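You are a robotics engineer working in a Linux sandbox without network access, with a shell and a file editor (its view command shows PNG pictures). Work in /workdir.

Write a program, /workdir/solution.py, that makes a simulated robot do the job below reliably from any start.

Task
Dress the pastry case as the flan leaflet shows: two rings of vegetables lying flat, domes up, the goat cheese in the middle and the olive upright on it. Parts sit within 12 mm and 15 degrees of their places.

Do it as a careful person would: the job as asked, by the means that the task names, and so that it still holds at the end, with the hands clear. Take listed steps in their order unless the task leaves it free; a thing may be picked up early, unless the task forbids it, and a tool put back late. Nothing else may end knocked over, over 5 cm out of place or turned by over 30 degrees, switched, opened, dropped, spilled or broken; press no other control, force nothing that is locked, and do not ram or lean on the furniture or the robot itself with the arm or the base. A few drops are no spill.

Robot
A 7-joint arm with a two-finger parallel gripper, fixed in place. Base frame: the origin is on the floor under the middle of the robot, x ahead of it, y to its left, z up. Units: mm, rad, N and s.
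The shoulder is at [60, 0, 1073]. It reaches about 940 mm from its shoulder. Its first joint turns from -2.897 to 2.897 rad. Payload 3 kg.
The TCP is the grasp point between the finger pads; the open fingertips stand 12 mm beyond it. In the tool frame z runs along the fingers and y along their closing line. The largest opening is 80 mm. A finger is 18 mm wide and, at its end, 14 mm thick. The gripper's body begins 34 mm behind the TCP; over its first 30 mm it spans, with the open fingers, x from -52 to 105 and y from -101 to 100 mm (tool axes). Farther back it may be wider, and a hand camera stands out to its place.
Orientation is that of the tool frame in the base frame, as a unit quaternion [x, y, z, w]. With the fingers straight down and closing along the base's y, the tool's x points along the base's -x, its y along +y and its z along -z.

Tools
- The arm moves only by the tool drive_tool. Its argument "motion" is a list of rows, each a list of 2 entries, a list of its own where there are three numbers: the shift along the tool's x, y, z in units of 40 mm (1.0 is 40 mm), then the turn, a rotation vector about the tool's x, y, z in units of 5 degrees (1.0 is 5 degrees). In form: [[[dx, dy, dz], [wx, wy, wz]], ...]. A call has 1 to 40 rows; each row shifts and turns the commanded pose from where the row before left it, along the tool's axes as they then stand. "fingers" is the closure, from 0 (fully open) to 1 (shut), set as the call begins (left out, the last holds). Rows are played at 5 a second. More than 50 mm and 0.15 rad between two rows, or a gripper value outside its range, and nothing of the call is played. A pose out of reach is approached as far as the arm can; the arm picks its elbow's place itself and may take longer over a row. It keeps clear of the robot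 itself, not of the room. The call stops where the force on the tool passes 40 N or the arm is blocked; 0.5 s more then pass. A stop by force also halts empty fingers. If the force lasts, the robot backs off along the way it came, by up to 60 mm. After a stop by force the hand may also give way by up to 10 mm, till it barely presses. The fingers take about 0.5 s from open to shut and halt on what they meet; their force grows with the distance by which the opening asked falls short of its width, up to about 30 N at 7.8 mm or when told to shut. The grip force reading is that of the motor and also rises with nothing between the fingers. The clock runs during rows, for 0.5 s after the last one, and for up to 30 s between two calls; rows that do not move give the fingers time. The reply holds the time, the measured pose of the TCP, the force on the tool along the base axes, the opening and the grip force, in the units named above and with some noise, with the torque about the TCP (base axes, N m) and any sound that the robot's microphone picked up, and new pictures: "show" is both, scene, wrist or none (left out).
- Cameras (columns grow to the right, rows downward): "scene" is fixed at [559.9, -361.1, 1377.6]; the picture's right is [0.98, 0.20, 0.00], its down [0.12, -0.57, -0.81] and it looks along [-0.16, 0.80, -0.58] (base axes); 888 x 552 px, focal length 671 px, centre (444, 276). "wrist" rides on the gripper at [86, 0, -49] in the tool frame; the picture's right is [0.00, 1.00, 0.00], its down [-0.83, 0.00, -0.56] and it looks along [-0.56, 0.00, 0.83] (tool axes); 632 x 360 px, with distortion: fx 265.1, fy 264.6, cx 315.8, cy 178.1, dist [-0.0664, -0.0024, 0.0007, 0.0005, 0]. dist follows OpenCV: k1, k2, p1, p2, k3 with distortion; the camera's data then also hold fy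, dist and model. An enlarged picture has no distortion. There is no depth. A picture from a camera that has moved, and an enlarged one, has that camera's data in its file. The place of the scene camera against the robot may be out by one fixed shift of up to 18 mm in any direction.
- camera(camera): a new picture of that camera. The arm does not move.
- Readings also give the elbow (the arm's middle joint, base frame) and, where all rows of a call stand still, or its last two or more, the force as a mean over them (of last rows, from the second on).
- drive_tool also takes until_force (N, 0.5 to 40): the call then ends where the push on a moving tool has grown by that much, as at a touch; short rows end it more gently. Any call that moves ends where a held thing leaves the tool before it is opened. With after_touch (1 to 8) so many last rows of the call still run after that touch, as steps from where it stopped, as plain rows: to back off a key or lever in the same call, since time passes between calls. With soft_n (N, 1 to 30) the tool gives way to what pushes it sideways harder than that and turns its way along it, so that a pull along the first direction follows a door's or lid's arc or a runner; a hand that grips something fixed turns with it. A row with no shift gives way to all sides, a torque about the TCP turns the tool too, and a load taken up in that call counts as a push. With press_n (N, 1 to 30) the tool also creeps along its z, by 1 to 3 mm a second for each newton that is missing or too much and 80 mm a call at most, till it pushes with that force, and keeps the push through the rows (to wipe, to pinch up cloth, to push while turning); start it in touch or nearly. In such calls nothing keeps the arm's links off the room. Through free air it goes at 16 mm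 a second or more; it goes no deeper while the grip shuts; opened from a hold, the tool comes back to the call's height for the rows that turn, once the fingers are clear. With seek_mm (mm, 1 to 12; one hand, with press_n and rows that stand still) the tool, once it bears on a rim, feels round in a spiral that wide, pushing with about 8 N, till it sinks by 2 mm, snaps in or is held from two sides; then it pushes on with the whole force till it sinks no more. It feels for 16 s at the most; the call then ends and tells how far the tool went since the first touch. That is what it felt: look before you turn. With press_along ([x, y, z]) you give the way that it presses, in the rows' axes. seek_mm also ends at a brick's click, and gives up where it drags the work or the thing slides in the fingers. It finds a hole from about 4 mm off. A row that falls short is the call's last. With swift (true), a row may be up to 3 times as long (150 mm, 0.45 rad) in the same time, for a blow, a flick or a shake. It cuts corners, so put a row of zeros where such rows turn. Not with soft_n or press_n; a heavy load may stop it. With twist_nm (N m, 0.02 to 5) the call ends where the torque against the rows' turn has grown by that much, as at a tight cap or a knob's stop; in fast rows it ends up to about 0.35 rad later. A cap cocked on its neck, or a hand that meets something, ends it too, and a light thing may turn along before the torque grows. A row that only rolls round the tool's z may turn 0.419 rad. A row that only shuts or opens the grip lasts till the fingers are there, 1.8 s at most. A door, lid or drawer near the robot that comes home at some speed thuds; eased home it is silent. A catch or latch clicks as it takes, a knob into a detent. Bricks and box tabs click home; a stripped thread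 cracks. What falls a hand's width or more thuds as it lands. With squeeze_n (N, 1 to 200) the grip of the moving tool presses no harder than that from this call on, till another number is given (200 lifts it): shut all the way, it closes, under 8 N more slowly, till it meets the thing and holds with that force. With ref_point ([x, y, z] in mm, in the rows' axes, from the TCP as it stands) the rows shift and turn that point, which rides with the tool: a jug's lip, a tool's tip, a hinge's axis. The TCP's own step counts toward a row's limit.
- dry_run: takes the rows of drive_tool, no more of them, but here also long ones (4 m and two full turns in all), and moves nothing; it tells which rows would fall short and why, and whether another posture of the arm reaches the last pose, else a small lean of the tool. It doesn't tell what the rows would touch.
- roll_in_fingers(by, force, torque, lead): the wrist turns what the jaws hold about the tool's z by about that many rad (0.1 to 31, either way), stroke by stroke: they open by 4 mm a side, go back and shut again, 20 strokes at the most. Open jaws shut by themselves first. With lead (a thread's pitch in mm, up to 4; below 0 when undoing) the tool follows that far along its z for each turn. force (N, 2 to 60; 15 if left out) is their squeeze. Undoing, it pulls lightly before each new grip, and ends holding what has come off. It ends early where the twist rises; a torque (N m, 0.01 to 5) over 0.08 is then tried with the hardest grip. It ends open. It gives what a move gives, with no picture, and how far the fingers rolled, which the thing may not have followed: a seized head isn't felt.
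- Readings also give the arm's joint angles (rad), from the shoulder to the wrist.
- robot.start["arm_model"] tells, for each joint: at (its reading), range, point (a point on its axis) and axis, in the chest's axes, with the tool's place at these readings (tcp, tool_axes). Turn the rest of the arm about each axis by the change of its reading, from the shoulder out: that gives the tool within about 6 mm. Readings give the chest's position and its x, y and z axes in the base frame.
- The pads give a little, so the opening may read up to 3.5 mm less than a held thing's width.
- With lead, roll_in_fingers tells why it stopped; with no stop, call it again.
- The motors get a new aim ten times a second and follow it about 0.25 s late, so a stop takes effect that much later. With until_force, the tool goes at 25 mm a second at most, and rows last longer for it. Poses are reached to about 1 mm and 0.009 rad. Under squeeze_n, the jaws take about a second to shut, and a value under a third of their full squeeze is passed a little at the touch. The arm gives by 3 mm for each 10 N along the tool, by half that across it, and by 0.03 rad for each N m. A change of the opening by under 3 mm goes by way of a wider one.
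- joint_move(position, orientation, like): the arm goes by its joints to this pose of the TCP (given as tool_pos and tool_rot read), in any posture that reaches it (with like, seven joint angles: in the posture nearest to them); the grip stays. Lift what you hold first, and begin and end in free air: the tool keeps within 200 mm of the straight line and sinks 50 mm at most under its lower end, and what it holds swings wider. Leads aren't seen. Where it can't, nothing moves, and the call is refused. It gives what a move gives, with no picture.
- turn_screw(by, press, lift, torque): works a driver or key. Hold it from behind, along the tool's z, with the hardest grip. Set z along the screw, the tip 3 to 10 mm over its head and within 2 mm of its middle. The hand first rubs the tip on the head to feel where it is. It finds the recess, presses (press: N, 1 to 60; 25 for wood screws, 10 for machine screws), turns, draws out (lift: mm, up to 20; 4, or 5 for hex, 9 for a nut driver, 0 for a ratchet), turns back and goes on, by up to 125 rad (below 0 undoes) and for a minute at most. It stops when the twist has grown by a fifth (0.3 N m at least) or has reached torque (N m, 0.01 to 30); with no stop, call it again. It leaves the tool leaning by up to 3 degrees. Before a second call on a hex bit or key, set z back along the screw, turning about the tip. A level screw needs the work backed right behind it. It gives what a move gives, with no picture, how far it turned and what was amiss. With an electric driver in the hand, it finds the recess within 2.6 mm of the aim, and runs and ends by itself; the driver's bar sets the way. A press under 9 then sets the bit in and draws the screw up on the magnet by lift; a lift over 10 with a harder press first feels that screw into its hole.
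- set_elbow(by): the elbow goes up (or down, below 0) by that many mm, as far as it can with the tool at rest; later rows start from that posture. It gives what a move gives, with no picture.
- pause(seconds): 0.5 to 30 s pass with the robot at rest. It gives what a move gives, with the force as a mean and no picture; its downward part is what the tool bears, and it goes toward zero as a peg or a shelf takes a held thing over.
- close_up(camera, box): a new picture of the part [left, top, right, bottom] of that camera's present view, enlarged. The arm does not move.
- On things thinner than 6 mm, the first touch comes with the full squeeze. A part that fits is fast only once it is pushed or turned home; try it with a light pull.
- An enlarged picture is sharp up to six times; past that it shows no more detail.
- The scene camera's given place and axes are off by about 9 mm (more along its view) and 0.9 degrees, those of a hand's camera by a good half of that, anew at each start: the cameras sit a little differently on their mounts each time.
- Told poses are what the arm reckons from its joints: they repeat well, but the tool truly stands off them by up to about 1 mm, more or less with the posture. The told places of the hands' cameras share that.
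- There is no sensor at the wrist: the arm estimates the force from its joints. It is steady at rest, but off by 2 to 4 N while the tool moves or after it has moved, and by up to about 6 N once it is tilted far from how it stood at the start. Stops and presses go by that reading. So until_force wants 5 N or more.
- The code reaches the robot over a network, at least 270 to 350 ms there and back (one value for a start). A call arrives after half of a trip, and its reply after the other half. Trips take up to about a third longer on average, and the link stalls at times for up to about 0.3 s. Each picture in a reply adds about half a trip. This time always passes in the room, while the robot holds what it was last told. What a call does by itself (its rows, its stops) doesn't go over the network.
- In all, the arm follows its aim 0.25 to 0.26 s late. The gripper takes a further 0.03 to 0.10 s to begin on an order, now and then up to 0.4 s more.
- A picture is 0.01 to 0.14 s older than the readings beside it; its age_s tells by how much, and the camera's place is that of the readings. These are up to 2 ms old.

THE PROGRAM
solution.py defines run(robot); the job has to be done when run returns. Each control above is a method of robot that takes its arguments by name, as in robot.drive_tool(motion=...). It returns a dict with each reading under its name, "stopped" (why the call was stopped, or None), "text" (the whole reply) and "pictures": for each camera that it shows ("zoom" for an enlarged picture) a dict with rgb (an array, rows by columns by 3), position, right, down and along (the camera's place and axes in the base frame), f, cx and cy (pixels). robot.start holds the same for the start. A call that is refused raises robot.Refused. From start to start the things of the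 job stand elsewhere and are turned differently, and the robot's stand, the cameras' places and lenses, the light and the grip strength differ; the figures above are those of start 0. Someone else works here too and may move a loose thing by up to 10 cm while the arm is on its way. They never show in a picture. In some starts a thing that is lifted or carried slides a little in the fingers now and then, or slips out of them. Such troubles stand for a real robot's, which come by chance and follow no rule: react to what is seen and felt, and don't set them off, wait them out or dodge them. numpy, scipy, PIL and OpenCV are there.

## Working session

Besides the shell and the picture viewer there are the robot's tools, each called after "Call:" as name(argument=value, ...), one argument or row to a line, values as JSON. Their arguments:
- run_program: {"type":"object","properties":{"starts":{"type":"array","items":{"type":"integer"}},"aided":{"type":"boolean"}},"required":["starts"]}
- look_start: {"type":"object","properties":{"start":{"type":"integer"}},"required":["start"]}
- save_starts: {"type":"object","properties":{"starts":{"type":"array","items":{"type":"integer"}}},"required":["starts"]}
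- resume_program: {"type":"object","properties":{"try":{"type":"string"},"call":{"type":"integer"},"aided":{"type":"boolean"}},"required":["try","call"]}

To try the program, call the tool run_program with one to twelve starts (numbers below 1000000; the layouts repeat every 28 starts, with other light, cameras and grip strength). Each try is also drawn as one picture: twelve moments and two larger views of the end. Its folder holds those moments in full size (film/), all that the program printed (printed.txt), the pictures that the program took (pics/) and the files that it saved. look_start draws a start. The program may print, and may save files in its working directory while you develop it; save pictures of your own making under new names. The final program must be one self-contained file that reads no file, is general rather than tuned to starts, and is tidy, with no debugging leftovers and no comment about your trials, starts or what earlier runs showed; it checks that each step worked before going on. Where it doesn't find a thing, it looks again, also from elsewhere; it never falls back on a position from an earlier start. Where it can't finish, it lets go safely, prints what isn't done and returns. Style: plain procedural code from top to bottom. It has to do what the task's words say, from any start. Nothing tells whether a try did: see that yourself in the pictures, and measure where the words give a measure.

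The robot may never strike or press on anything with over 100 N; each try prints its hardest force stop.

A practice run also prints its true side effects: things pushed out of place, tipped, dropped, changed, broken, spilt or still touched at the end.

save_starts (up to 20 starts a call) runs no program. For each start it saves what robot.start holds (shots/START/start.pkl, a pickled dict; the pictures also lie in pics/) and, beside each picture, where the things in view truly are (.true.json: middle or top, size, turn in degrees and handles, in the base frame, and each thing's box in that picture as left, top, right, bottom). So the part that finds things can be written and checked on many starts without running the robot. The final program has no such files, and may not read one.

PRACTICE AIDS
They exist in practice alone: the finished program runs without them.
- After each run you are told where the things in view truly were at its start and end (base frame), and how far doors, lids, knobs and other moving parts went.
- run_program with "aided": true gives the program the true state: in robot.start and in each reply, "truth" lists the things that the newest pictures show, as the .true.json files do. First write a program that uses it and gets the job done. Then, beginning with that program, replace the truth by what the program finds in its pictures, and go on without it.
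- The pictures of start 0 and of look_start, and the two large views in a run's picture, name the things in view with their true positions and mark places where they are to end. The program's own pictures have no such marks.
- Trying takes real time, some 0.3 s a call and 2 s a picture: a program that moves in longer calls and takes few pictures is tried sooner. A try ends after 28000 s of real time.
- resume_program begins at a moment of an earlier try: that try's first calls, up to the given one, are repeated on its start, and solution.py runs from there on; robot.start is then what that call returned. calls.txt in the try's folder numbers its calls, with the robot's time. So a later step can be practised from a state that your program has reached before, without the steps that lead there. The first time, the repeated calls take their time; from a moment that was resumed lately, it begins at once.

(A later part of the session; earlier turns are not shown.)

```bash
cd /workdir; ls runs | tail -15; ls runs/027_start17; wc -l solution.py; cat runs/027_start17/printed.txt | tail -20
```

```text
026_start310
026_start312
026_start93
027_start14
027_start15
027_start16
027_start17
027_start18
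027_start19
027_start20
027_start21
027_start22
027_start23
027_start24
027_start25
calls.txt
film
film.png
pics
printed.txt
solution.py
1552 solution.py
Not done: no part sits properly at the place of: onion, onion, mushroom, mushroom, mushroom, cheese, olive
```

View /workdir/runs/027_start17/film.png

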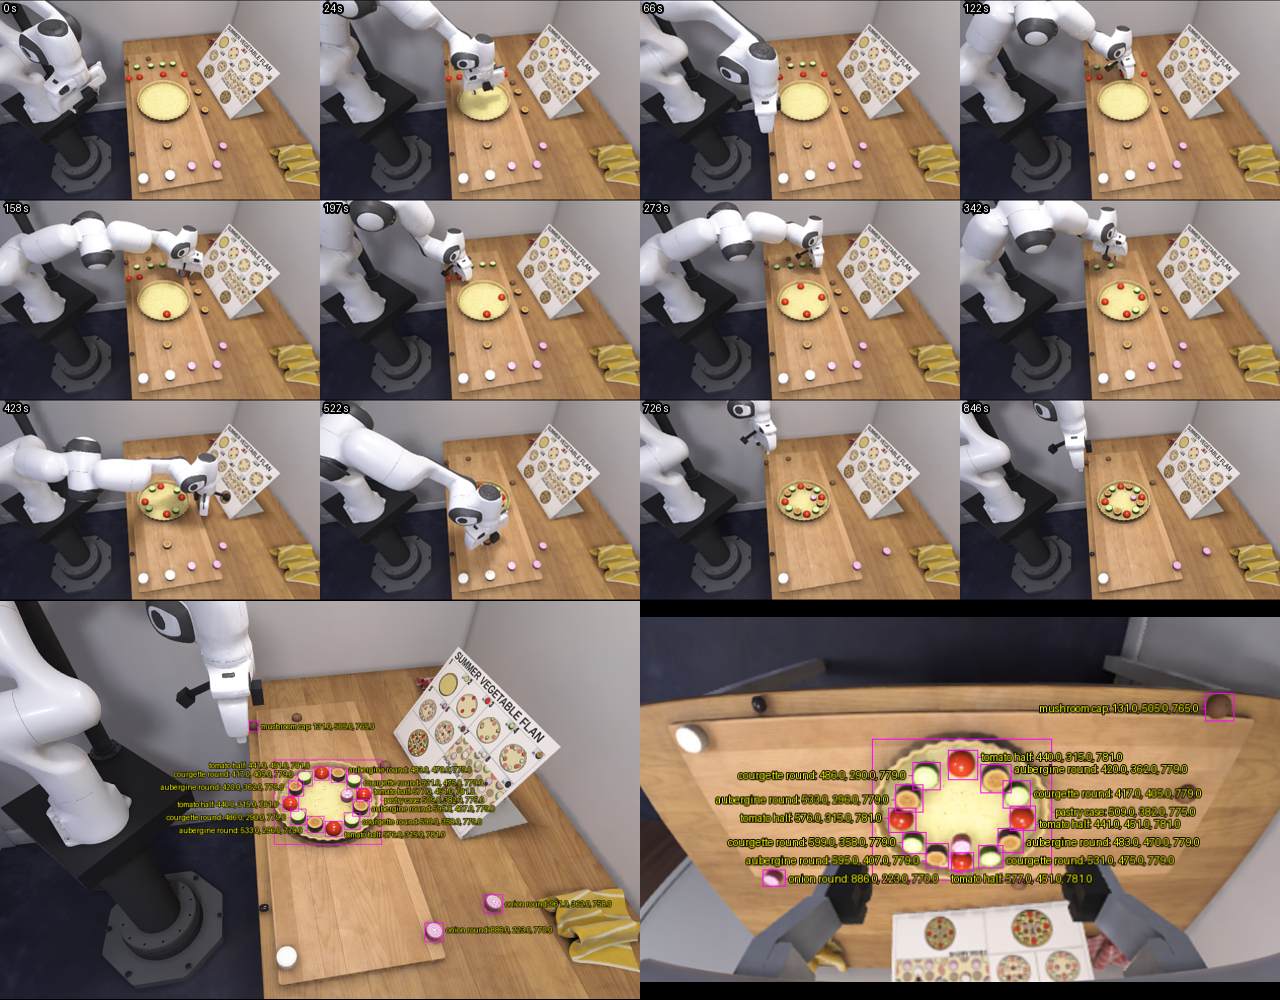

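```bash
cd /workdir; cut -c1-170 runs/027_start17/calls.txt | sed -n 215,384p; ls runs/027_start17/film runs/027_start17/pics | tail -60
```

```text
215 476.2 s drive_tool
216 478.1 s drive_tool
217 478.4 s camera
218 487.8 s drive_tool
219 488.2 s camera
220 490.7 s drive_tool
221 492.0 s drive_tool
222 494.1 s drive_tool
223 495.6 s drive_tool
224 497.7 s drive_tool
225 498.0 s camera
226 504.1 s drive_tool
227 504.5 s camera
228 508.4 s drive_tool
229 508.8 s camera
230 513.2 s drive_tool
231 514.6 s drive_tool
232 517.1 s drive_tool
233 520.0 s drive_tool
234 521.8 s drive_tool
235 522.2 s camera
236 526.3 s drive_tool
237 526.7 s camera
238 529.4 s drive_tool
239 530.6 s drive_tool
240 532.6 s drive_tool
241 534.1 s drive_tool
242 536.3 s drive_tool
243 536.7 s camera
244 542.4 s drive_tool
245 542.7 s camera
246 546.3 s drive_tool
247 546.7 s camera
248 551.0 s drive_tool
249 552.4 s drive_tool
250 554.9 s drive_tool
251 557.1 s drive_tool
252 558.8 s drive_tool
253 559.2 s camera
254 562.7 s drive_tool
255 563.1 s camera
256 565.6 s drive_tool
257 567.1 s drive_tool
258 569.2 s drive_tool
259 570.7 s drive_tool
260 573.5 s drive_tool
261 573.9 s camera
262 580.3 s drive_tool
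263 580.6 s camera
264 582.2 s drive_tool
265 582.6 s camera
266 586.0 s drive_tool
267 586.4 s camera
268 592.7 s drive_tool
269 593.1 s camera
270 596.6 s drive_tool
271 596.9 s camera
272 601.4 s drive_tool
273 603.4 s drive_tool
274 605.9 s drive_tool
275 608.5 s drive_tool
276 610.2 s drive_tool
277 610.6 s camera
278 615.2 s drive_tool
279 615.5 s camera
280 618.0 s drive_tool
281 619.3 s drive_tool
282 621.4 s drive_tool
283 622.9 s drive_tool
284 624.9 s drive_tool
285 625.3 s camera
286 628.5 s drive_tool
287 628.9 s camera
288 634.3 s drive_tool
289 634.6 s camera
290 636.9 s drive_tool
291 637.2 s camera
292 642.0 s drive_tool
293 643.5 s drive_tool
294 646.2 s drive_tool
295 648.8 s drive_tool
296 651.2 s drive_tool
297 653.2 s drive_tool
298 654.7 s drive_tool
299 656.2 s drive_tool
300 657.5 s drive_tool
301 660.5 s drive_tool
302 660.9 s camera
303 664.5 s drive_tool
304 664.8 s camera
305 671.5 s drive_tool
306 671.8 s camera
307 675.1 s drive_tool
308 675.5 s camera
309 680.2 s drive_tool
310 680.5 s camera
311 687.9 s drive_tool
312 690.8 s drive_tool
313 691.2 s camera
314 694.0 s drive_tool
315 694.4 s camera
316 699.2 s drive_tool
317 699.5 s camera
318 702.7 s drive_tool
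319 703.0 s camera
320 705.7 s drive_tool
321 706.3 s camera
322 709.6 s drive_tool
323 709.9 s camera
324 712.5 s drive_tool
325 712.8 s camera
326 715.6 s drive_tool
327 715.9 s camera
328 719.3 s drive_tool
329 719.7 s camera
330 722.2 s drive_tool
331 722.6 s camera
332 725.6 s drive_tool
333 726.0 s camera
334 737.1 s drive_tool
335 740.4 s drive_tool
336 740.8 s camera
337 745.0 s drive_tool
338 745.5 s camera
339 748.5 s drive_tool
340 748.9 s camera
341 751.2 s drive_tool
342 751.7 s camera
343 754.1 s drive_tool
344 754.6 s camera
345 757.0 s drive_tool
346 757.3 s camera
347 760.0 s drive_tool
348 760.4 s camera
349 763.8 s drive_tool
350 764.2 s camera
351 766.7 s drive_tool
352 767.0 s camera
353 770.2 s drive_tool
354 770.6 s camera
355 785.1 s drive_tool
356 788.4 s drive_tool
357 788.8 s camera
358 795.2 s drive_tool
359 795.5 s camera
360 798.6 s drive_tool
361 799.0 s camera
362 802.0 s drive_tool
363 802.4 s camera
364 804.7 s drive_tool
365 805.1 s camera
366 807.6 s drive_tool
367 807.9 s camera
368 811.4 s drive_tool
369 811.9 s camera
370 815.2 s drive_tool
371 815.6 s camera
372 818.0 s drive_tool
373 818.3 s camera
374 820.6 s drive_tool
375 821.0 s camera
376 827.1 s drive_tool
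377 827.4 s camera
378 829.6 s drive_tool
379 829.9 s camera
380 833.2 s drive_tool
381 833.6 s camera
382 839.1 s drive_tool
383 839.5 s camera
384 845.4 s drive_tool
368_wrist.json
368_wrist.png
370_wrist.json
370_wrist.png
372_wrist.json
372_wrist.png
374_wrist.json
374_wrist.png
376_wrist.json
376_wrist.png
379_wrist.json
379_wrist.png
382_wrist.json
382_wrist.png
384_wrist.json
384_wrist.png
386_wrist.json
386_wrist.png
388_wrist.json
388_wrist.png
390_wrist.json
390_wrist.png
392_wrist.json
392_wrist.png
394_wrist.json
394_wrist.png
397_wrist.json
397_wrist.png
399_wrist.json
399_wrist.png
401_wrist.json
401_wrist.png
404_wrist.json
404_wrist.png
406_wrist.json
406_wrist.png
408_wrist.json
408_wrist.png
410_wrist.json
410_wrist.png
413_wrist.json
413_wrist.png
415_wrist.json
415_wrist.png
417_wrist.json
417_wrist.png
419_wrist.json
419_wrist.png
421_wrist.json
421_wrist.png
423_wrist.json
423_wrist.png
425_wrist.json
425_wrist.png
427_wrist.json
427_wrist.png
429_wrist.json
429_wrist.png
431_wrist.json
431_wrist.png
```

```bash
cd /workdir/work; cat p6_arm.py p7_plan.py
```

```text
# ---------------------------------------------------------------- the hand and its room to move

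def hand(yaw, pitch=0.0):
    """Tool axes as columns: the camera looks out along yaw, and pitch swings it upward."""
    yaw, pitch = np.broadcast_arrays(yaw, pitch)
    return Rotation.from_euler("ZY", np.stack([yaw, pitch + np.pi], -1)).as_matrix()


def lean_and_yaw(tcp, frame):
    """The hand's lean from straight down, its yaw, and the last joint's turn from the middle of its range."""
    lean = unit(np.cross(-UP, frame[..., 2])) * angle_between(-UP, frame[..., 2])[..., None]
    middle = bearing(tcp - SHOULDER) + np.pi / 4
    twist = wrap(bearing(Rotation.from_rotvec(-lean).apply(-frame[..., 0])) - middle)
    return lean, middle + twist, twist


def wrist(tcp, frame):
    """The centres of the arm's last two joints."""
    last = tcp - 207 * frame[..., 2]
    return last, last + 88 * unit(np.cross(frame[..., 2], np.cross(SHOULDER - last, frame[..., 2])))


def strain(tcp, frame):
    """0 for an easy pose, rising to 1 at the limit of the arm's reach or of its last two joints."""
    reach = wrist(tcp, frame)[1] - SHOULDER
    span = length(reach)
    droop = np.arccos(np.clip((span ** 2 + FOREARM ** 2 - UPPER_ARM ** 2) / (2 * span * FOREARM), -1, 1))
    forearm = np.arcsin(reach[..., 2] / span) - droop
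    pointing = np.arctan2(frame[..., 2, 2], np.sum(frame[..., 2] * heading(bearing(reach)), axis=-1))
    return np.max([ramp(span, 680, 712), ramp(wrap(pointing - forearm), 0.1, 0.33),
                   ramp(abs(lean_and_yaw(tcp, frame)[2]), 2.1, 2.55)], axis=0)


def hand_points(tcp, frame, width):
    """Points on the hand for each of several poses, and the room that each point needs."""
    tips = [(x, y, z) for z, xs in ((12, (-5.5, 0, 5.5)), (10.5, (-8, 8)), (7, (-9, -4, 4, 9)), (1, (-9, 0, 9)))
            for x in xs for y in (0, 5, 10, 15)]
    shanks = [(x, y, z) for z, ys in ((-6, (0, 15)), (-15, (8, 21)), (-24, (14, 26))) for x in (-9, 9) for y in ys]
    fingers = np.array(tips + shanks, float)
    body = [(x, y, -37) for x in (-20, 20) for y in np.linspace(-101, 101, 11)]
    body += [(x, y, z) for x, z in ((-27, -100), (27, -100)) for y in (-101, 101)]
    body += [(x, y, z) for x, z in ((-54, -46), (-54, -85), (98, -49), (113, -71), (76, -64)) for y in (-14, 0, 14)]
    spread = np.broadcast_to(width, len(tcp))[:, None, None] / 2 * np.array([0, 1, 0])
    local = np.concatenate([fingers + spread, (fingers + spread) * [1, -1, 1], body + 0 * spread], axis=1)
    joints = np.stack([tcp - 125 * frame[..., 2], *wrist(tcp, frame)], axis=1)
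    points = np.concatenate([tcp[:, None] + local @ frame.transpose(0, 2, 1), joints], axis=1)
    return points, np.concatenate([np.zeros(2 * len(fingers)), np.full(len(body), 2.0), [48, 62, 66]])


def upright_distance(job, points):
    """Distance from the leaflet and from whatever may stand beyond the table's ends."""
    board, leaflet = job["board"], job["leaflet"]
    distance = board["half"][0] + 200 - abs((points - board["centre"]) @ board["axes"][0])
    offset = points - leaflet["foot"]
    face = UP * np.sin(LEAFLET_LEAN) - heading(leaflet["angle"] + np.pi / 2) * np.cos(LEAFLET_LEAN)
    beside = abs(offset @ heading(leaflet["angle"])) - LEAFLET_WIDTH / 2 - 20
    return np.minimum(distance, np.max([offset @ face, beside, offset[..., 2] - 275], axis=0) - 12)


def clearance(job, points, needs, things, most):
    """For each set of points, the least height over the ground and the least gap to anything else, up to most."""
    needs = np.broadcast_to(needs, points.shape[:2])
    over = points[..., 2] - ground(job, points, 3.0) - needs
    gap = np.minimum(upright_distance(job, points) - needs, most)
    low = over < most + 45
    spots = points[low]
    if len(spots):
        nearest = solid_distance(spots, job["case"]["centre"], UP, CASE_WALL)
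        for thing in things:
            close = np.all(abs(spots[:, :2] - thing["centre"][:2]) < 25 + most + needs[low, None], axis=1)
            nearest[close] = np.minimum(nearest[close], thing_distance(spots[close], thing))
        gap[low] = np.minimum(gap[low], nearest - needs[low])
    return over.min(axis=1), gap.min(axis=1)


# ---------------------------------------------------------------- moving

def pose(job):
    return np.array(job["reading"]["tool_pos"], float), Rotation.from_quat(job["reading"]["tool_rot"]).as_matrix()


def path(poses, step):
    """Poses in small steps through the given ones, never turning the last joint across its stop."""
    places, frames = [poses[0][0]], [poses[0][1]]
    for start, end in zip(poses, poses[1:]):
        (lean, yaw, _), (next_lean, next_yaw, _) = lean_and_yaw(*start), lean_and_yaw(*end)
        rows = max(length(end[0] - start[0]) / step, np.hypot(length(next_lean - lean), next_yaw - yaw) / 0.125)
        for t in np.linspace(0, 1, int(np.ceil(rows - 1e-6)) + 1)[1:]:
            places.append(start[0] + t * (end[0] - start[0]))
            frames.append(turn(lean + t * (next_lean - lean)) @ hand(yaw + t * (next_yaw - yaw)))
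    return np.array(places), np.array(frames)


def drive(job, poses, step=45.0, **options):
    """Move through the poses; tell whether the hand arrived."""
    places, frames = path([pose(job)] + poses, step)
    if len(places) == 1:
        return True
    shifts = np.einsum("nij,ni->nj", frames[:-1], np.diff(places, axis=0)) / 40
    turns = Rotation.from_matrix(frames[:-1].transpose(0, 2, 1) @ frames[1:]).as_rotvec(degrees=True) / 5
    rows = np.stack([shifts, turns], axis=1).tolist() + [STILL]
    for first in range(0, len(rows), 40):
        job["reading"] = job["robot"].drive_tool(motion=rows[first:first + 40], **options)
        if job["reading"]["stopped"]:
            break
    tcp, frame = pose(job)
    note("drive", len(rows), tcp - places[-1], job["reading"]["stopped"]) if job["reading"]["stopped"] or length(tcp - places[-1]) > 2 else 0  #D
    return length(tcp - places[-1]) < 3.0 and Rotation.from_matrix(frame.T @ frames[-1]).magnitude() < 0.04


def set_fingers(job, width, **options):
    closure = float(np.clip(1 - width / 80, 0, 1))
    job["reading"] = job["robot"].drive_tool(motion=[STILL] * 2, fingers=closure, **options)


def travel(job, tcp, frame, level=None):
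    """Rise to a level above the things, cross over by a way that clears the leaflet, and sink to the pose."""
    start, now = pose(job)
    if level is None:
        level = job["board"]["centre"][2] + 75
    ends = [(np.append(place[:2], max(place[2], level)), axes) for place, axes in ((start, now), (tcp, frame))]
    routes = []
    for back, up in ((0, 0), (0, 30), (50, 0), (100, 20), (160, 60), (220, 150)):
        detour = [(place - back * heading(bearing(place)) + up * UP, axes) for place, axes in ends]
        route = [ends[0], *(detour if back or up else ()), ends[1]]
        places, frames = path(route, 20.0)
        points, needs = hand_points(places, frames, job["reading"]["width"])
        room = np.min(clearance(job, points, needs, job["things"], 8.0))
        overreach = np.any(strain(places, frames)[1:-1] >= 1)
        routes.append((min(room, 6.0) - 3 * overreach - (back + up) / 200, route))
        if routes[-1][0] >= 6.0:
            break
    return drive(job, max(routes, key=lambda entry: entry[0])[1] + [(tcp, frame)])


def snap(job):
    """A view from the hand camera."""
    picture = job["robot"].camera(camera="wrist")["pictures"]["wrist"]
    axes = np.array([picture["right"], picture["down"], picture["along"]])
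    frame = Rotation.from_matrix(axes.T @ CAMERA_AXES).as_matrix()
    view = make_view(picture, (picture["position"] - frame @ CAMERA_AT, frame), job["reading"]["width"])
    view["rgb"] *= job["gains"]
    aim_view(view, job["mount"])
    if "leaflet" in job:
        view["job"] = job
    return view


def look(job, spot, height, yaw, slant=0.0, pitch=0.0):
    """View a spot from this height, as nearly as the arm can with this yaw, pitch and slant of the sight line."""
    yaws, pitches, aims = combinations(yaw + np.arange(-12, 12) * np.pi / 12, pitch + np.arange(-4, 5) * 0.15,
                                       np.arange(0.2, 0.7, 0.075))
    frames = hand(yaws, pitches)
    sight = heading(yaws) * np.sin(aims - pitches)[:, None] - UP * np.cos(aims - pitches)[:, None]
    places = spot + sight * height / sight[:, 2:] - frames @ CAMERA_AT
    cost = (0.5 * abs(wrap(yaws - yaw)) + abs(pitches - pitch) + 1.5 * abs(aims - pitches - slant)
            + 0.5 * strain(places, frames) + 9 * (strain(places, frames) > 0.8))
    room = np.min(clearance(job, *hand_points(places, frames, 80.0), job["things"], 20.0), axis=0)
    best = np.argmin(cost - room / 4)
    travel(job, places[best], frames[best])
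    return snap(job)


# ---------------------------------------------------------------- choosing how to grip and how to set down

def yaw_change(job, places, frames):
    return abs(lean_and_yaw(places, frames)[1] - lean_and_yaw(*pose(job))[1])


def grips(thing):
    """Ways to take a part between the pads: tool axes, the point on the pads' middle line, its width there, a cost."""
    kind, axis = thing["kind"], thing["axis"]
    lying = kind not in DOMES and tilt(thing) > 1.0
    frames, pads, spans, costs = [], [], [], []
    for top in (axis, -axis) if lying else (axis * np.sign(axis[2]),):
        spins, pitches = combinations(bearing(top) + np.radians(np.arange(0, 360, 180 if lying else 7.5)),
                                      np.radians(np.arange(-60, 61, 2.5) if lying else np.arange(-72, 73, 8)))
        if kind in DOMES:
            pad = axis * ((8.0 if tilt(thing) < 1.0 else 2.0) - HEIGHT[kind] / 2)
        else:
            pad = top * (0.0 if lying else 11.5 - HEIGHT[kind] / 2)
        frames.append(turn(unit(np.cross(UP, top)) * angle_between(UP, top)) @ hand(spins, pitches))
        pads.append(np.tile(thing["centre"] + pad, (len(spins), 1)))
        spans.append(np.full(len(spins), 2 * RADIUS[kind]))
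        # An overturned dome is taken at a slant, so that righting the hand begins to turn it over.
        slants = pitches - (0.8 if kind in DOMES and axis[2] < -0.5 else 0.0)
        costs.append(abs(slants) * np.where(slants < 0, 11.0, 8.0))
    if lying:
        for side, span, most in ((np.pi / 2, HEIGHT[kind], 40), (0.0, 2 * RADIUS[kind], 10)):
            yaws, pitches = combinations(bearing(axis) + side + np.array([0, np.pi]),
                                         np.radians(np.arange(-most, most + 1, 10)))
            frames.append(hand(yaws, pitches))
            pads.append(np.tile(thing["centre"], (len(yaws), 1)))
            spans.append(np.full(len(yaws), span))
            costs.append(14.0 + 5 * abs(pitches) + (0.0 if side else 12.0))
    return map(np.concatenate, (frames, pads, spans, costs))


def crosswise(held):
    """Whether the held part lies so far across the fingers that it can only be set down on its side."""
    return abs(held["axis"][2]) < 0.3


def plan_grip(job, thing, like=None):
    """The best pose and opening for taking the part, or None; like is a pose to keep near to."""
    centred = best_grip(job, thing, like, (0.0,))
    if centred and centred["cost"] < 3.0:
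        return centred
    shifted = best_grip(job, thing, like, (-4.0, 4.0))
    return min(filter(None, (centred, shifted)), key=lambda grip: grip["cost"], default=None)


def best_grip(job, thing, like, offsets):
    """The best of the grips that have the part this far off the pads' middle line, or None."""
    frames, pads, spans, costs = grips(thing)
    index, depths, gaps, offsets = combinations(np.arange(len(frames)), (2.0, 3.5, 5.0), (6.0, 3.5, 1.8), offsets)
    depths = depths + (0.0 if thing["kind"] in DOMES else 1.0)
    frames, spans, costs = frames[index], spans[index], costs[index]
    places = pads[index] - (FINGERTIP - depths)[:, None] * frames[..., 2] - offsets[:, None] * frames[..., 0]
    effort = strain(places, frames)
    costs += 3 * effort + 4 * abs(frames[:, 2, 1]) - 0.8 * gaps + abs(offsets) + 0.3 * yaw_change(job, places, frames)
    costs += 0.5 * abs(depths - (5.0 if thing["kind"] in DOMES else 6.0 if thing["kind"] == "olive" else 3.0))
    for place, frame, penalty in job["failed"] + ([(*like, -1.5)] if like else []):
        costs += penalty * (length(places - place) < 25) * (np.einsum("nij,ij->n", frames, frame) > 2.9)
    able = np.flatnonzero((effort < 1) & (frames[:, 2, 2] < -0.5))
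    if not len(able):
        return None
    places, frames, spans, gaps, costs = (column[able] for column in (places, frames, spans, gaps, costs))
    over, gap = clearance(job, *hand_points(places, frames, spans + 2 * gaps), without(job["things"], thing), 6.0)
    costs += 3 * np.maximum(2.8 - over, 0) + 1.2 * (6.0 - gap) + 3 * np.maximum(2.0 - gap, 0)
    costs[(over < 1.2) | (gap < -1.0)] = np.inf
    best = costs.argmin()
    if np.isinf(costs[best]):
        return None
    note("grip", show(thing), "cost %.1f over %.1f gap %.1f open %.1f" % (costs[best], over[best], gap[best], gaps[best]), show_pose(places[best], frames[best]))  #D
    return {"pose": (places[best], frames[best]), "span": spans[best], "width": spans[best] + 2 * gaps[best],
            "cost": costs[best]}


def plan_release(job, held, spot, leeway, slant):
    """The best pose for setting the held part down on the spot, within leeway of it and slant of flat."""
    kind, axis = held["kind"], held["axis"] * -np.sign(held["axis"][2] + 1e-9)
    flat = 0.0 if crosswise(held) else np.arctan2(axis[0], -axis[2])
    eased = np.unique(np.minimum(np.radians(np.arange(0, slant + 1, 3)), abs(flat)))
    steps = np.arange(-3, 4) * leeway / 3 if leeway else [0.0]
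    yaws, slants, along, aside = combinations(np.radians(np.arange(0, 360, 5)), eased, steps, steps)
    frames = hand(yaws, flat - np.sign(flat) * slants)
    upness = abs((frames @ axis)[:, 2:])
    sag = np.max(PROFILE[kind][:, 0] * np.sqrt(1 - np.minimum(upness, 1) ** 2)
                 - (PROFILE[kind][:, 1] - HEIGHT[kind] / 2) * upness, axis=1)
    centres = spot + np.c_[along, aside, sag + 1.0]
    places = centres - frames @ held["centre"]
    effort, miss = strain(places, frames), np.hypot(along, aside)
    able = np.flatnonzero((effort < 1) & (miss <= 1.05 * leeway))
    if not len(able):
        return None
    places, frames, centres, slants, effort, miss = (c[able] for c in (places, frames, centres, slants, effort, miss))
    width = max(job["reading"]["width"] + 3.6, held["span"] + (8.0 if kind == "olive" else 2.4))
    beside = [thing for thing in job["things"] if thing["centre"][2] > spot[2] - 5]
    over, gap = clearance(job, *hand_points(places, frames, width), beside, 5.0)
    rim = centres[:, None] + RADIUS[kind] * heading(np.arange(24) * np.pi / 12) - (HEIGHT[kind] / 2 - 2) * UP
    room = clearance(job, rim, 0.0, beside, 3.0)[1]
    lift = np.maximum(2.0 - over, 0)
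    costs = (0.3 * miss + 0.03 * miss ** 2 - 1.0 * gap - 1.5 * np.minimum(gap, 2.5) - 1.2 * room + 14 * slants
             + 1.5 * lift + 2 * effort + 0.25 * yaw_change(job, places, frames))
    best = costs.argmin()
    note("release", "cost %.1f gap %.1f room %.1f miss %.1f lift %.1f flat %.0f slant %.0f" % (costs[best], gap[best], room[best], miss[best], lift[best], np.degrees(flat), np.degrees(slants[best])), show_pose(places[best], frames[best]))  #D
    return {"pose": (places[best] + lift[best] * UP, frames[best]), "width": width, "cost": costs[best],
            "gap": min(gap[best], room[best]), "lift": lift[best], "foot": centres[best] * [1, 1, 0] + spot[2] * UP}


def free_spots(job, room_wanted):
    """Spots on the board within easy reach, those with the most room round them and near the hand first."""
    board = job["board"]
    spots = plane(board["centre"], board["angle"], board["half"] - 50, 20.0).reshape(-1, 3)
    room = np.min([length((spots - job["case"]["centre"])[:, :2]) - 137]
                  + [length((spots - thing["centre"])[:, :2]) - 20 for thing in job["things"]], axis=0)
    merit = (np.minimum(room, room_wanted) - 0.05 * length(spots - pose(job)[0])
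             - 0.4 * np.maximum(abs(length(spots[:, :2] - SHOULDER[:2]) - 560) - 90, 0))
    return spots[np.argsort(-merit)]


def plan_parking(job, held):
    """Where to lay the held part on the board so that it can be gripped afresh."""
    room, slant = (130, 18) if held["kind"] == "olive" else (70, 36)
    plans = [plan_release(job, held, spot, 0.0, slant) for spot in free_spots(job, room)[:16:3]]
    return min(filter(None, plans), key=lambda plan: round(plan["cost"]), default=None)


def plan_push(job, thing):
    """Where the shut fingers start and end to push the part out into the open, and the tool's axes; or None."""
    others, shape, pushes = without(job["things"], thing), surface(thing) - thing["centre"], []
    ring = (RADIUS[thing["kind"]] + 22) * heading(np.arange(48) * np.pi / 24) + (shape[:, 2].min() + 5) * UP

    def free_share(centre):
        return np.mean(np.min(clearance(job, (centre + ring)[:, None], 0.0, others, 3.0), axis=0) > 0)

    for angle, quarter in zip(*combinations(np.arange(16) * np.pi / 8, np.arange(4))):
        way, frames = heading(angle), hand(np.full(3, angle + quarter * np.pi / 2))
        behind = np.min(shape @ way) - (15 if quarter % 2 else 8)
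        track = thing["centre"] * [1, 1, 0] + np.outer(behind + np.array([-5, 5, 16]), way)
        track[:, 2] = 2.0 - clearance(job, *hand_points(track, frames, 0.0), others, 3.0)[0].min()
        gap = clearance(job, *hand_points(track, frames, 0.0), others, 3.0)[1].min()
        bite = thing["centre"][2] + shape[:, 2].max() + FINGERTIP - track[0, 2]
        gain = free_share(thing["centre"] + 14 * way) - free_share(thing["centre"])
        if gain > 0 and gap > 0.5 and bite > 2.5 and strain(track, frames).max() < 1:
            rolling = length(np.cross(way, thing["axis"] * [1, 1, 0]))
            pushes.append((gain * (1 - 0.4 * rolling) + 0.01 * gap, track[0], track[-1], frames[0]))
    return max(pushes, key=lambda push: push[0])[1:] if pushes else None
```

```bash
cd /workdir/work; cat p8_main.py
```

```text
# ---------------------------------------------------------------- getting to know the table

def rough_case(job):
    """Find the case roughly with the scene camera, or else by sweeping the hand camera round."""
    heights = np.arange(600, 920, 20)

    def search(view):
        balance([view])
        return spot_case([view], np.zeros(3), 1100, heights)

    best = search(make_view(job["robot"].start["pictures"]["scene"]))
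    tcp, frame = pose(job)
    level = max(tcp[2], SHOULDER[2] + 30)
    drive(job, [(np.append(tcp[:2], level), frame)], fingers=0.0)
    for angle in bearing(tcp) + np.array([0.0, 0.6, -0.6, 1.2, -1.2]):
        if best[0] > 0.75:
            break
        drive(job, [(heading(angle) * 480 + level * UP, hand(angle, 0.2))])
        views = [snap(job), make_view(job["robot"].camera(camera="scene")["pictures"]["scene"])]
        best = max(best, *map(search, views), key=lambda found: found[0])
    return best[1] if best[0] > 0.45 else None


def overview(job, centre, swing):
    """Four views of the table from well above everything on it."""
    out = bearing(centre) + swing
    views = []
    for along, back, yaw, pitch in ((0, -80, 0.0, 0.3), (-170, -80, 0.15, 0.25),
                                    (0, 40, 0.0, 0.0), (170, -80, -0.15, 0.25)):
        frame = hand(out + yaw, pitch)
        tcp = centre + back * heading(out) + along * heading(out - np.pi / 2) + 330 * UP
        while strain(tcp, frame) > 0.5 and length(tcp[:2]) > 300:
            tcp -= 10 * heading(bearing(tcp))
        drive(job, [(tcp, frame)])
        views.append(snap(job))
    return views


def map_table(job, views, filling):
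    """Settle the case, the board and the leaflet; tell whether all three were seen."""
    job["case"] = fit(views, part("case", filling + RIM_OVER_FILLING * UP), [25, 12, 6, 4], LEVEL)
    centre = job["case"]["centre"] - (RIM_OVER_FILLING + FILLING_OVER_BOARD) * UP
    board = find_board(views, centre, bearing(centre) - np.pi / 2, np.radians(np.arange(-45, 46)), 4.0)
    job["board"] = find_board(views, board["centre"], board["angle"], np.radians(np.arange(-1.5, 1.6, 0.25)), 1.5)
    job["leaflet"] = find_leaflet(views, job["board"])
    note("table", show(job["case"]), job["board"]["centre"], job["board"]["half"] * 2, "%.2f %.3f leaflet %.2f" % (np.degrees(job["board"]["angle"]), job["board"]["score"], job["leaflet"]["score"]))  #D
    return job["case"]["score"] > 0.4 and job["board"]["score"] > 0.012 and job["leaflet"]["score"] > 0.3


def facing(job):
    """The direction in which someone at the table faces it."""
    return job["board"]["angle"] + np.pi / 2


def survey(job, variant=0):
    """Views that cover the board and the table round it; each variant looks from other angles."""
    board = job["board"]
    swing, slant = 0.5 * ((variant + 1) % 3 - 1), 0.3 + 0.25 * (variant % 2)
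    views = []
    for along, back, yaw in ((-350, -100, 1.4), (-330, 110, 0.4), (-110, 170, 0.0), (110, 170, 0.0), (350, 110, -0.4),
                             (370, -100, -1.2), (220, -170, 0.0), (0, -170, 0.0), (-220, -170, 0.0)):
        spot = board["centre"] + np.array([along, back, 0]) @ board["axes"]
        views.append(look(job, spot, 260, facing(job) + yaw + swing, slant, 0.1))
    return views


def take_full_stock(job, views):
    board = job["board"]
    take_stock(job, views, board["centre"] + 35 * board["axes"][1], board["half"] + [110, 80])
    note("stock", *map(show, sorted(job["things"], key=lambda t: t["kind"])))  #D


def set_mount(job, views, solution):
    """Adopt a solution for the camera's mount and the filling's height; tell whether the table still shows."""
    job["mount"] = solution[:6]
    note("mount", solution[:3], solution[3:6] * 1000, solution[6:])  #D
    for view in views:
        aim_view(view, job["mount"])
    rise = solution[6] + RIM_OVER_FILLING - job["case"]["centre"][2]
    for thing in job["things"]:
        thing["centre"] = thing["centre"] + rise * UP
    return map_table(job, views, np.append(job["case"]["centre"][:2], solution[6]))


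def study_mount(job):
    """Calibrate on the filling's speckle or, where glare blots that out, on the board's grain; None if both fail."""
    board = job["board"]
    end = np.copysign(270.0, (board["centre"] - job["case"]["centre"]) @ board["axes"][0]) * board["axes"][0]
    for spot, over in ((job["case"]["centre"] - RIM_OVER_FILLING * UP, 0.0),
                       (board["centre"] + end, -FILLING_OVER_BOARD), (board["centre"] - end, -FILLING_OVER_BOARD)):
        views = [look(job, spot, height, facing(job) + yaw, slant, pitch)
                 for height, yaw, slant, pitch in CALIBRATION_VIEWS]
        calibration = calibrate(views, spot, over)
        if calibration:
            return views, *calibration
        find_case(job)
    return None


def get_bearings(job):
    """Find the case, the board and the leaflet, calibrate the hand camera and list the parts."""
    for swing in (0.0, 0.3, -0.3):
        centre = rough_case(job)
        if centre is None:
            return False
        high = overview(job, centre, swing)
        job["gains"] = job["gains"] * balance(high)
        rim = find_rim(high, centre, 250, centre[2] + np.arange(-90, 60, 8))
        study = map_table(job, high, rim["centre"] - (RIM_OVER_FILLING + 3) * UP) and study_mount(job)
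        if not study:
            continue
        close, solution, pairs = study
        if not set_mount(job, high + close, solution):
            continue
        views = high + close + survey(job)
        take_full_stock(job, views)
        pairs += match_parts(views, [thing for thing in job["things"] if tilt(thing) < 0.01], solution[6])
        set_mount(job, views, solve_mount(pairs, solution, 1.0)[0])
        take_full_stock(job, views)
        check_case(job)
        if job["case"]["score"] > 0.4:
            return True
    return False


def find_case(job):
    """Look down on the case and follow it if it has moved; return the last view."""
    for height, swing in ((250, 0.0), (330, 0.5), (330, -0.8)):
        case = job["case"]
        view = look(job, case["centre"] - RIM_OVER_FILLING * UP, height, lean_and_yaw(*pose(job))[1] + swing, 0.17, 0.3)
        found = fit([view], case, [8, 5, 4], LEVEL)
        if found["score"] < 0.7:
            moved = find_rim([view], case["centre"], 320, case["centre"][2:])
            found = moved if moved["score"] > found["score"] + 0.1 else found
        shift = found["centre"] - case["centre"]
        note("case", show(found), shift)  #D
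        if found["score"] > 0.5:
            job["case"] = dict(found, centre=case["centre"] + shift * (0.3 if length(shift) < 3 else 1.0))
            if length(shift) < 10:
                break
            for thing in job["things"]:
                if length(thing["centre"] - case["centre"]) < CASE_WALL[0, 0]:
                    thing["centre"] = thing["centre"] + shift
    return view


def check_case(job, sides=0):
    """Look at the case from above, and from the sides too till every part in it has shown clearly."""
    views = [find_case(job)]
    inside = [thing for thing in job["things"] if in_case(job, thing["centre"])]
    doubtful = [thing for thing in inside if not shows(views[0], thing)]
    yaw = lean_and_yaw(*pose(job))[1]
    for yaw in sorted(facing(job) + np.array([-1.0, 0.2, 1.4]), key=lambda side: abs(side - yaw)):
        if not doubtful and len(views) > sides:
            break
        views.append(look(job, job["case"]["centre"], 170, yaw, 0.5))
        doubtful = [thing for thing in doubtful if not shows(views[-1], thing)]
    take_stock(job, views, job["case"]["centre"], (135, 135))
    for thing in job["things"]:
        for old in inside:
            if length(thing["centre"] - old["centre"]) < 3 and max(tilt(thing), tilt(old)) < 0.01:
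                thing["centre"] = 0.6 * old["centre"] + 0.4 * thing["centre"]
    note("in case", len(views), *map(show, doubtful), "|", *[show(t) for t in job["things"] if in_case(job, t["centre"]) and (t["score"] < SURE[t["kind"]] - 0.15 or tilt(t) > 0.01)], len(job["things"]))  #D


def search_round(job, spot):
    """Look about a spot from three sides for parts that have moved."""
    spot = np.append(spot[:2], ground(job, spot))
    check_case(job)
    take_stock(job, [look(job, spot, 240, facing(job) + yaw, 0.3, 0.15) for yaw in (-1.0, 0.3, 1.6)], spot, (160, 160))
    note("searched", spot, *[show(t) for t in job["things"] if length(t["centre"] - spot) < 200], len(job["things"]))  #D


# ---------------------------------------------------------------- moving one part

def case_unmoved(job, views):
    """Whether the rim, as far as these views show it, is where it is thought to be."""
    found = fit(views, job["case"], [4], LEVEL)
    return found["score"] > 0.38 or sum(len(find_edges(view, job["case"], 4)[0]) for view in views) < 14


def holding(job, held):
    """Whether the part is still between the pads."""
    slipped = "left the tool" in (job["reading"]["stopped"] or "")
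    return not slipped and held["span"] * 0.7 < job["reading"]["width"] < held["span"] + 5


def carry_level(job, held):
    """The height of the TCP at which the held part just clears the case and what lies in it."""
    return job["case"]["centre"][2] + 11 + abs(held["centre"][2]) + 0.5 * HEIGHT[held["kind"]] + (
        0.5 * RADIUS[held["kind"]] * max(abs(held["axis"][0]), length(pose(job)[1][:2, 2])))


def measure_held(view, held):
    """How the part sits between the pads, in the tool's frame, as the hand camera shows it."""
    tcp, frame = view["tool"]
    # The olive is too round to show how it is turned.
    swivel = frame[:, 1] * (held["kind"] != "olive")
    freedom = np.array([[*2 * frame[:, 0], 0, 0, 0], [*2.5 * frame[:, 2], 0, 0, 0], [0, 0, 0, *0.12 * swivel]])
    expected = dict(held, centre=tcp + frame @ held["centre"], axis=frame @ held["axis"])
    sight = unit(expected["centre"] - view["place"])
    agreement = fit([view], expected, [3, 2, 2], np.array([[*2.2 * sight, 0, 0, 0]]))["score"]
    starts = [dict(expected, axis=turn(angle * swivel) @ expected["axis"]) for angle in (0.0, -0.35, 0.35)]
    found = max((fit([view], start, [8, 5, 4, 3, 2, 2], freedom) for start in starts), key=lambda f: f["score"])
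    # One picture tells little about the distance along the line of sight.
    centre = found["centre"] - 0.7 * sight * (sight @ (found["centre"] - expected["centre"]))
    seen = dict(found, centre=(centre - tcp) @ frame, axis=found["axis"] @ frame)
    note("held %.2f -> %.2f" % (agreement, found["score"]), held["centre"], seen["centre"] - held["centre"], "turn %.0f" % np.degrees(np.cross(held["axis"], seen["axis"])[1]))  #D
    return seen if found["score"] > max(1.5 * agreement, 0.35) else held


def approach(job, thing):
    """Look at the part from two sides and hover over it; the part as now seen and the grip for it, or None."""
    kind, spot = thing["kind"], thing["centre"]
    grip = plan_grip(job, thing)
    yaw = lean_and_yaw(*grip["pose"])[1] if grip else facing(job)
    side = yaw - np.sign(yaw - bearing(spot) - np.pi / 4) * 1.2
    views = [look(job, spot, 150, side, 0.45, 0.1)]
    if kind in ("cheese", "olive") or not shows(views[0], thing):
        views.append(look(job, spot, 150, side + 0.6, 0.1, 0.1))
    hover, mind_case = None, length(spot - job["case"]["centre"]) < 300
    for _ in range(5):
        if mind_case and not case_unmoved(job, views[-1:]):
            check_case(job)
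            hover, mind_case = None, False
        if hover and fit(views[-1:], thing, [4, 2.5, 2], LEVEL)["score"] < 0.3:
            job["failed"].append((*grip["pose"], 3.0))
            views = views[-1:]
        if hover or len(views) > 1:
            take_stock(job, views, spot, (75, 75))
        thing = nearest(job, kind, spot, 25)
        if thing is None:
            if tally(job["things"], kind) < COUNT[kind]:
                search_round(job, spot)
            return None
        grip = plan_grip(job, thing, grip and grip["pose"])
        if grip is None:
            return None
        tcp, frame = grip["pose"]
        if hover and length(tcp + 55 * UP - hover[0]) < 12 and np.sum(frame * hover[1]) > 2.9:
            return thing, grip
        hover = (tcp + 55 * UP, frame)
        if not travel(job, *hover):
            job["failed"].append((tcp, frame, 10.0))
        views.append(snap(job))
    return None


def pick_up(job, thing, grip):
    """Grip the part and lift it; how it sits in the hand, or None if it is not there."""
    tcp, frame = grip["pose"]
    set_fingers(job, grip["width"])
    arrived = (drive(job, [(tcp - 16 * frame[:, 2] + 14 * UP, frame)], 20.0)
               and drive(job, [(tcp - 16 * frame[:, 2], frame), (tcp, frame)], 5.0, until_force=TOUCH))
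    now, axes = pose(job)
    held = dict(thing, centre=(thing["centre"] - now) @ axes * [1, 0, 1], axis=thing["axis"] @ axes, span=grip["span"])
    held["axis"] = unit(held["axis"] * ([0, 1, 0] if abs(held["axis"][1]) > 0.7 else [1, 0, 1]))
    if arrived:
        set_fingers(job, 0.0, squeeze_n=SQUEEZE)
        note("shut", job["reading"]["width"], job["reading"]["grip_force"], job["reading"]["force"])  #D
    if not (arrived and holding(job, held)):
        job["failed"].append((tcp, frame, 4.0 if arrived else 8.0))
        withdraw(job, grip["width"])
        return None
    job["things"] = without(job["things"], thing)
    drive(job, [(np.append(now[:2], max(carry_level(job, held), now[2] + 25)), axes)], 14.0)
    return measure_held(snap(job), held) if holding(job, held) else None


def withdraw(job, width):
    """Open the fingers this far, lift them clear and open them fully."""
    set_fingers(job, width)
    tcp, frame = pose(job)
    drive(job, [(tcp + 12 * UP, frame), (tcp + 42 * UP, frame)], 10.0)
    set_fingers(job, 80.0)


def set_down(job, held, choose):
    """Carry the held part to where choose plans it and let go; tell whether it got there in the hand."""
    plan = choose(job, held)
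    for _ in range(4):
        if plan is None:
            break
        tcp, frame = plan["pose"]
        level = max(carry_level(job, held), tcp[2] + 12)
        arrived = travel(job, np.append(tcp[:2], level), frame, level)
        if not holding(job, held):
            return False
        view = snap(job)
        seen = measure_held(view, held)
        if not case_unmoved(job, [view]):
            check_case(job)
        elif seen is held and arrived:
            break
        held, plan = seen, choose(job, seen)
    if not holding(job, held):
        return False
    if plan is None:
        tcp, frame = pose(job)
        plan = {"pose": (np.append(tcp[:2], ground(job, tcp) + 20), frame), "width": held["span"] + 4, "foot": None}
    drive(job, [plan["pose"]], 5.0, until_force=TOUCH)
    note("down", pose(job)[0] - plan["pose"][0], job["reading"]["force"], job["reading"]["width"])  #D
    if not holding(job, held):
        return False
    if pose(job)[0][2] > plan["pose"][0][2] + 7 and choose is not plan_parking:
        return set_down(job, held, plan_parking)
    if plan["foot"] is not None:
        job["things"].append(flat_at(held["kind"], plan["foot"], plan["foot"][2]))
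    withdraw(job, plan["width"])
    return True


def roll_over(job, held):
    """Roll an overturned dome over the board like a wheel between the pads, till it tips on to its cut face."""
    kind, spot = held["kind"], free_spots(job, 110)[0]
    way = np.copysign(1.0, held["axis"][0])
    frame, level = hand(bearing(spot), 0.25 * way), carry_level(job, held)
    stroke = way * 3.0 * RADIUS[kind] * heading(bearing(spot))
    hub = held["centre"] - held["axis"] * (HEIGHT[kind] / 2 - 2)
    start = spot - stroke / 2 + (RADIUS[kind] - 2.5) * UP - frame @ hub
    end = spot + stroke / 2 + (FINGERTIP + 3) * UP
    start[2] = max(start[2], end[2])
    if (travel(job, np.append(start[:2], level), frame, level)
            and drive(job, [(start + 7 * UP, frame)], 5.0, until_force=TOUCH)):
        drive(job, [(start, frame), (end, frame)], 2.5)
        note("rolled", job["reading"]["force"], job["reading"]["width"], snap(job) and 0)  #D
    withdraw(job, held["span"] + 10)


def move_part(job, thing, choose):
    """One attempt at taking the part and setting it down where choose plans it."""
    chosen = approach(job, thing)
    if chosen is None:
        job["failed"].append((thing["centre"], np.eye(3), 0.0))
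        return
    held = pick_up(job, *chosen)
    if held and held["kind"] in DOMES and held["axis"][2] > -0.3:
        roll_over(job, held)
    elif held and set_down(job, held, choose):
        check_case(job)
        return
    spot, frame = pose(job)
    note("LOST OR MISSED", spot, job["reading"]["width"])  #D
    travel(job, spot + 30 * UP, frame)
    set_fingers(job, 80.0)
    search_round(job, spot)


def nudge(job, thing):
    """Push the part gently with the shut fingers to where it can be gripped, and look where it has gone."""
    push = plan_push(job, thing)
    if push is None:
        return
    start, end, frame = push
    set_fingers(job, 0.0)
    if travel(job, start + 25 * UP, frame) and drive(job, [(start, frame)], 2.0, until_force=TOUCH):
        drive(job, [(end, frame)], 1.2, until_force=TOUCH)
    tcp = pose(job)[0]
    drive(job, [(tcp + 4 * unit(start - end), frame), (tcp + 40 * UP, frame)], 10.0)
    set_fingers(job, 80.0)
    search_round(job, thing["centre"])


def dig_out(job, kind, spot):
    """Make room for the fingers round a part that is hemmed in, and park it."""
    for _ in range(5):
        thing = nearest(job, kind, spot, 50)
        if thing is None:
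            return
        if plan_grip(job, thing):
            move_part(job, thing, plan_parking)
            return
        beside = [other for other in neighbours(job, thing) if plan_grip(job, other)]
        note("dig", show(thing), *map(show, beside))  #D
        if beside:
            move_part(job, min(beside, key=lambda other: length(other["centre"] - thing["centre"])), plan_parking)
        else:
            nudge(job, thing)


# ---------------------------------------------------------------- the recipe

def places(job):
    """Every place in the leaflet's order: the kind, the spot under it, and the spot to aim for."""
    filling = job["case"]["centre"] - RIM_OVER_FILLING * UP
    result = []
    for kind, radius, angles in RECIPE:
        foot = filling + (HEIGHT["cheese"] * UP if kind == "olive" else 0.0)
        for way in heading(job["board"]["angle"] + np.radians(angles)):
            result.append((kind, foot + radius * way, foot + (radius + FINGER_ROOM.get(kind, 0.0)) * way))
    return result


def occupant(job, kind, foot):
    """The part that sits properly at this place, if there is one."""
    thing = nearest(job, kind, foot + HEIGHT[kind] / 2 * UP, 9.5)
    return thing if thing and tilt(thing) < 0.17 else None


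def fill_place(job, index, tries):
    """One attempt at bringing a part to the place with this number, or at clearing the way for that."""
    kind, _, aim = places(job)[index]
    loose = without(job["things"], *[occupant(job, *place[:2]) for place in places(job)])
    spare = [thing for thing in loose if thing["kind"] == kind]
    in_way = [thing for thing in without(loose, *spare) if length(thing["centre"] - aim) < 46]
    if not (spare or in_way) or tries % 4 == 3:
        set_fingers(job, 80.0)
        check_case(job)
        take_full_stock(job, survey(job, tries + 1))
        return

    def bother(thing):
        distance = length(thing["centre"] - aim)
        failures = sum(length(thing["centre"] - place) < 30 for place, _, _ in job["failed"])
        return distance * (distance > 60) + 150 * failures

    def choose(job, held):
        plan = plan_release(job, held, places(job)[index][2], 0.0 if kind == "olive" else 6.0, 9)
        square = abs(held["axis"][0]) < 0.12
        if plan and not crosswise(held) and plan["lift"] < 4 and plan["gap"] > (-1.5 if square else 2.0) and (
                kind != "olive" or abs(held["axis"][0]) < 0.4):
            return plan
        return plan_parking(job, held)

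    thing = min(in_way or spare, key=bother)
    if tries and plan_grip(job, thing) is None:
        dig_out(job, thing["kind"], thing["centre"])
    else:
        move_part(job, thing, plan_parking if in_way else choose)


def dress(job):
    """Fill the places in order till a close look finds them all filled; return the numbers of those that are not."""
    tries = np.zeros(sum(COUNT.values()), int)
    checked = False
    while True:
        empty = [i for i, (kind, foot, _) in enumerate(places(job)) if occupant(job, kind, foot) is None]
        going_on = empty and tries[empty[0]] < TRIES_PER_PLACE and tries.sum() < TRIES_IN_ALL
        if going_on:
            note("=== place", empty[0], places(job)[empty[0]][0], "try", tries[empty[0]], "clock", job["reading"]["clock"], job=job)  #D
            fill_place(job, empty[0], tries[empty[0]])
            tries[empty[0]] += 1
        elif checked:
            return empty
        else:
            check_case(job, 3)
            note("final", *["%s %.1f" % (show(occupant(job, k, f)), length((occupant(job, k, f)["centre"] - f)[:2])) for k, f, _ in places(job) if occupant(job, k, f)])  #D
        checked = not going_on


def run(robot):
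    job = {"robot": robot, "reading": robot.start, "mount": np.zeros(6), "gains": np.ones(3),
           "things": [], "failed": []}
    if not get_bearings(job):
        print("Not done: the case, the board or the leaflet could not be made out; nothing was touched.")
        return
    empty = dress(job)
    centre = job["case"]["centre"]
    travel(job, centre - 180 * heading(facing(job)) + 260 * UP, hand(facing(job)))
    if empty:
        print("Not done: no part sits properly at the place of:", ", ".join(places(job)[i][0] for i in empty))
    else:
        print("The flan is dressed.")
```

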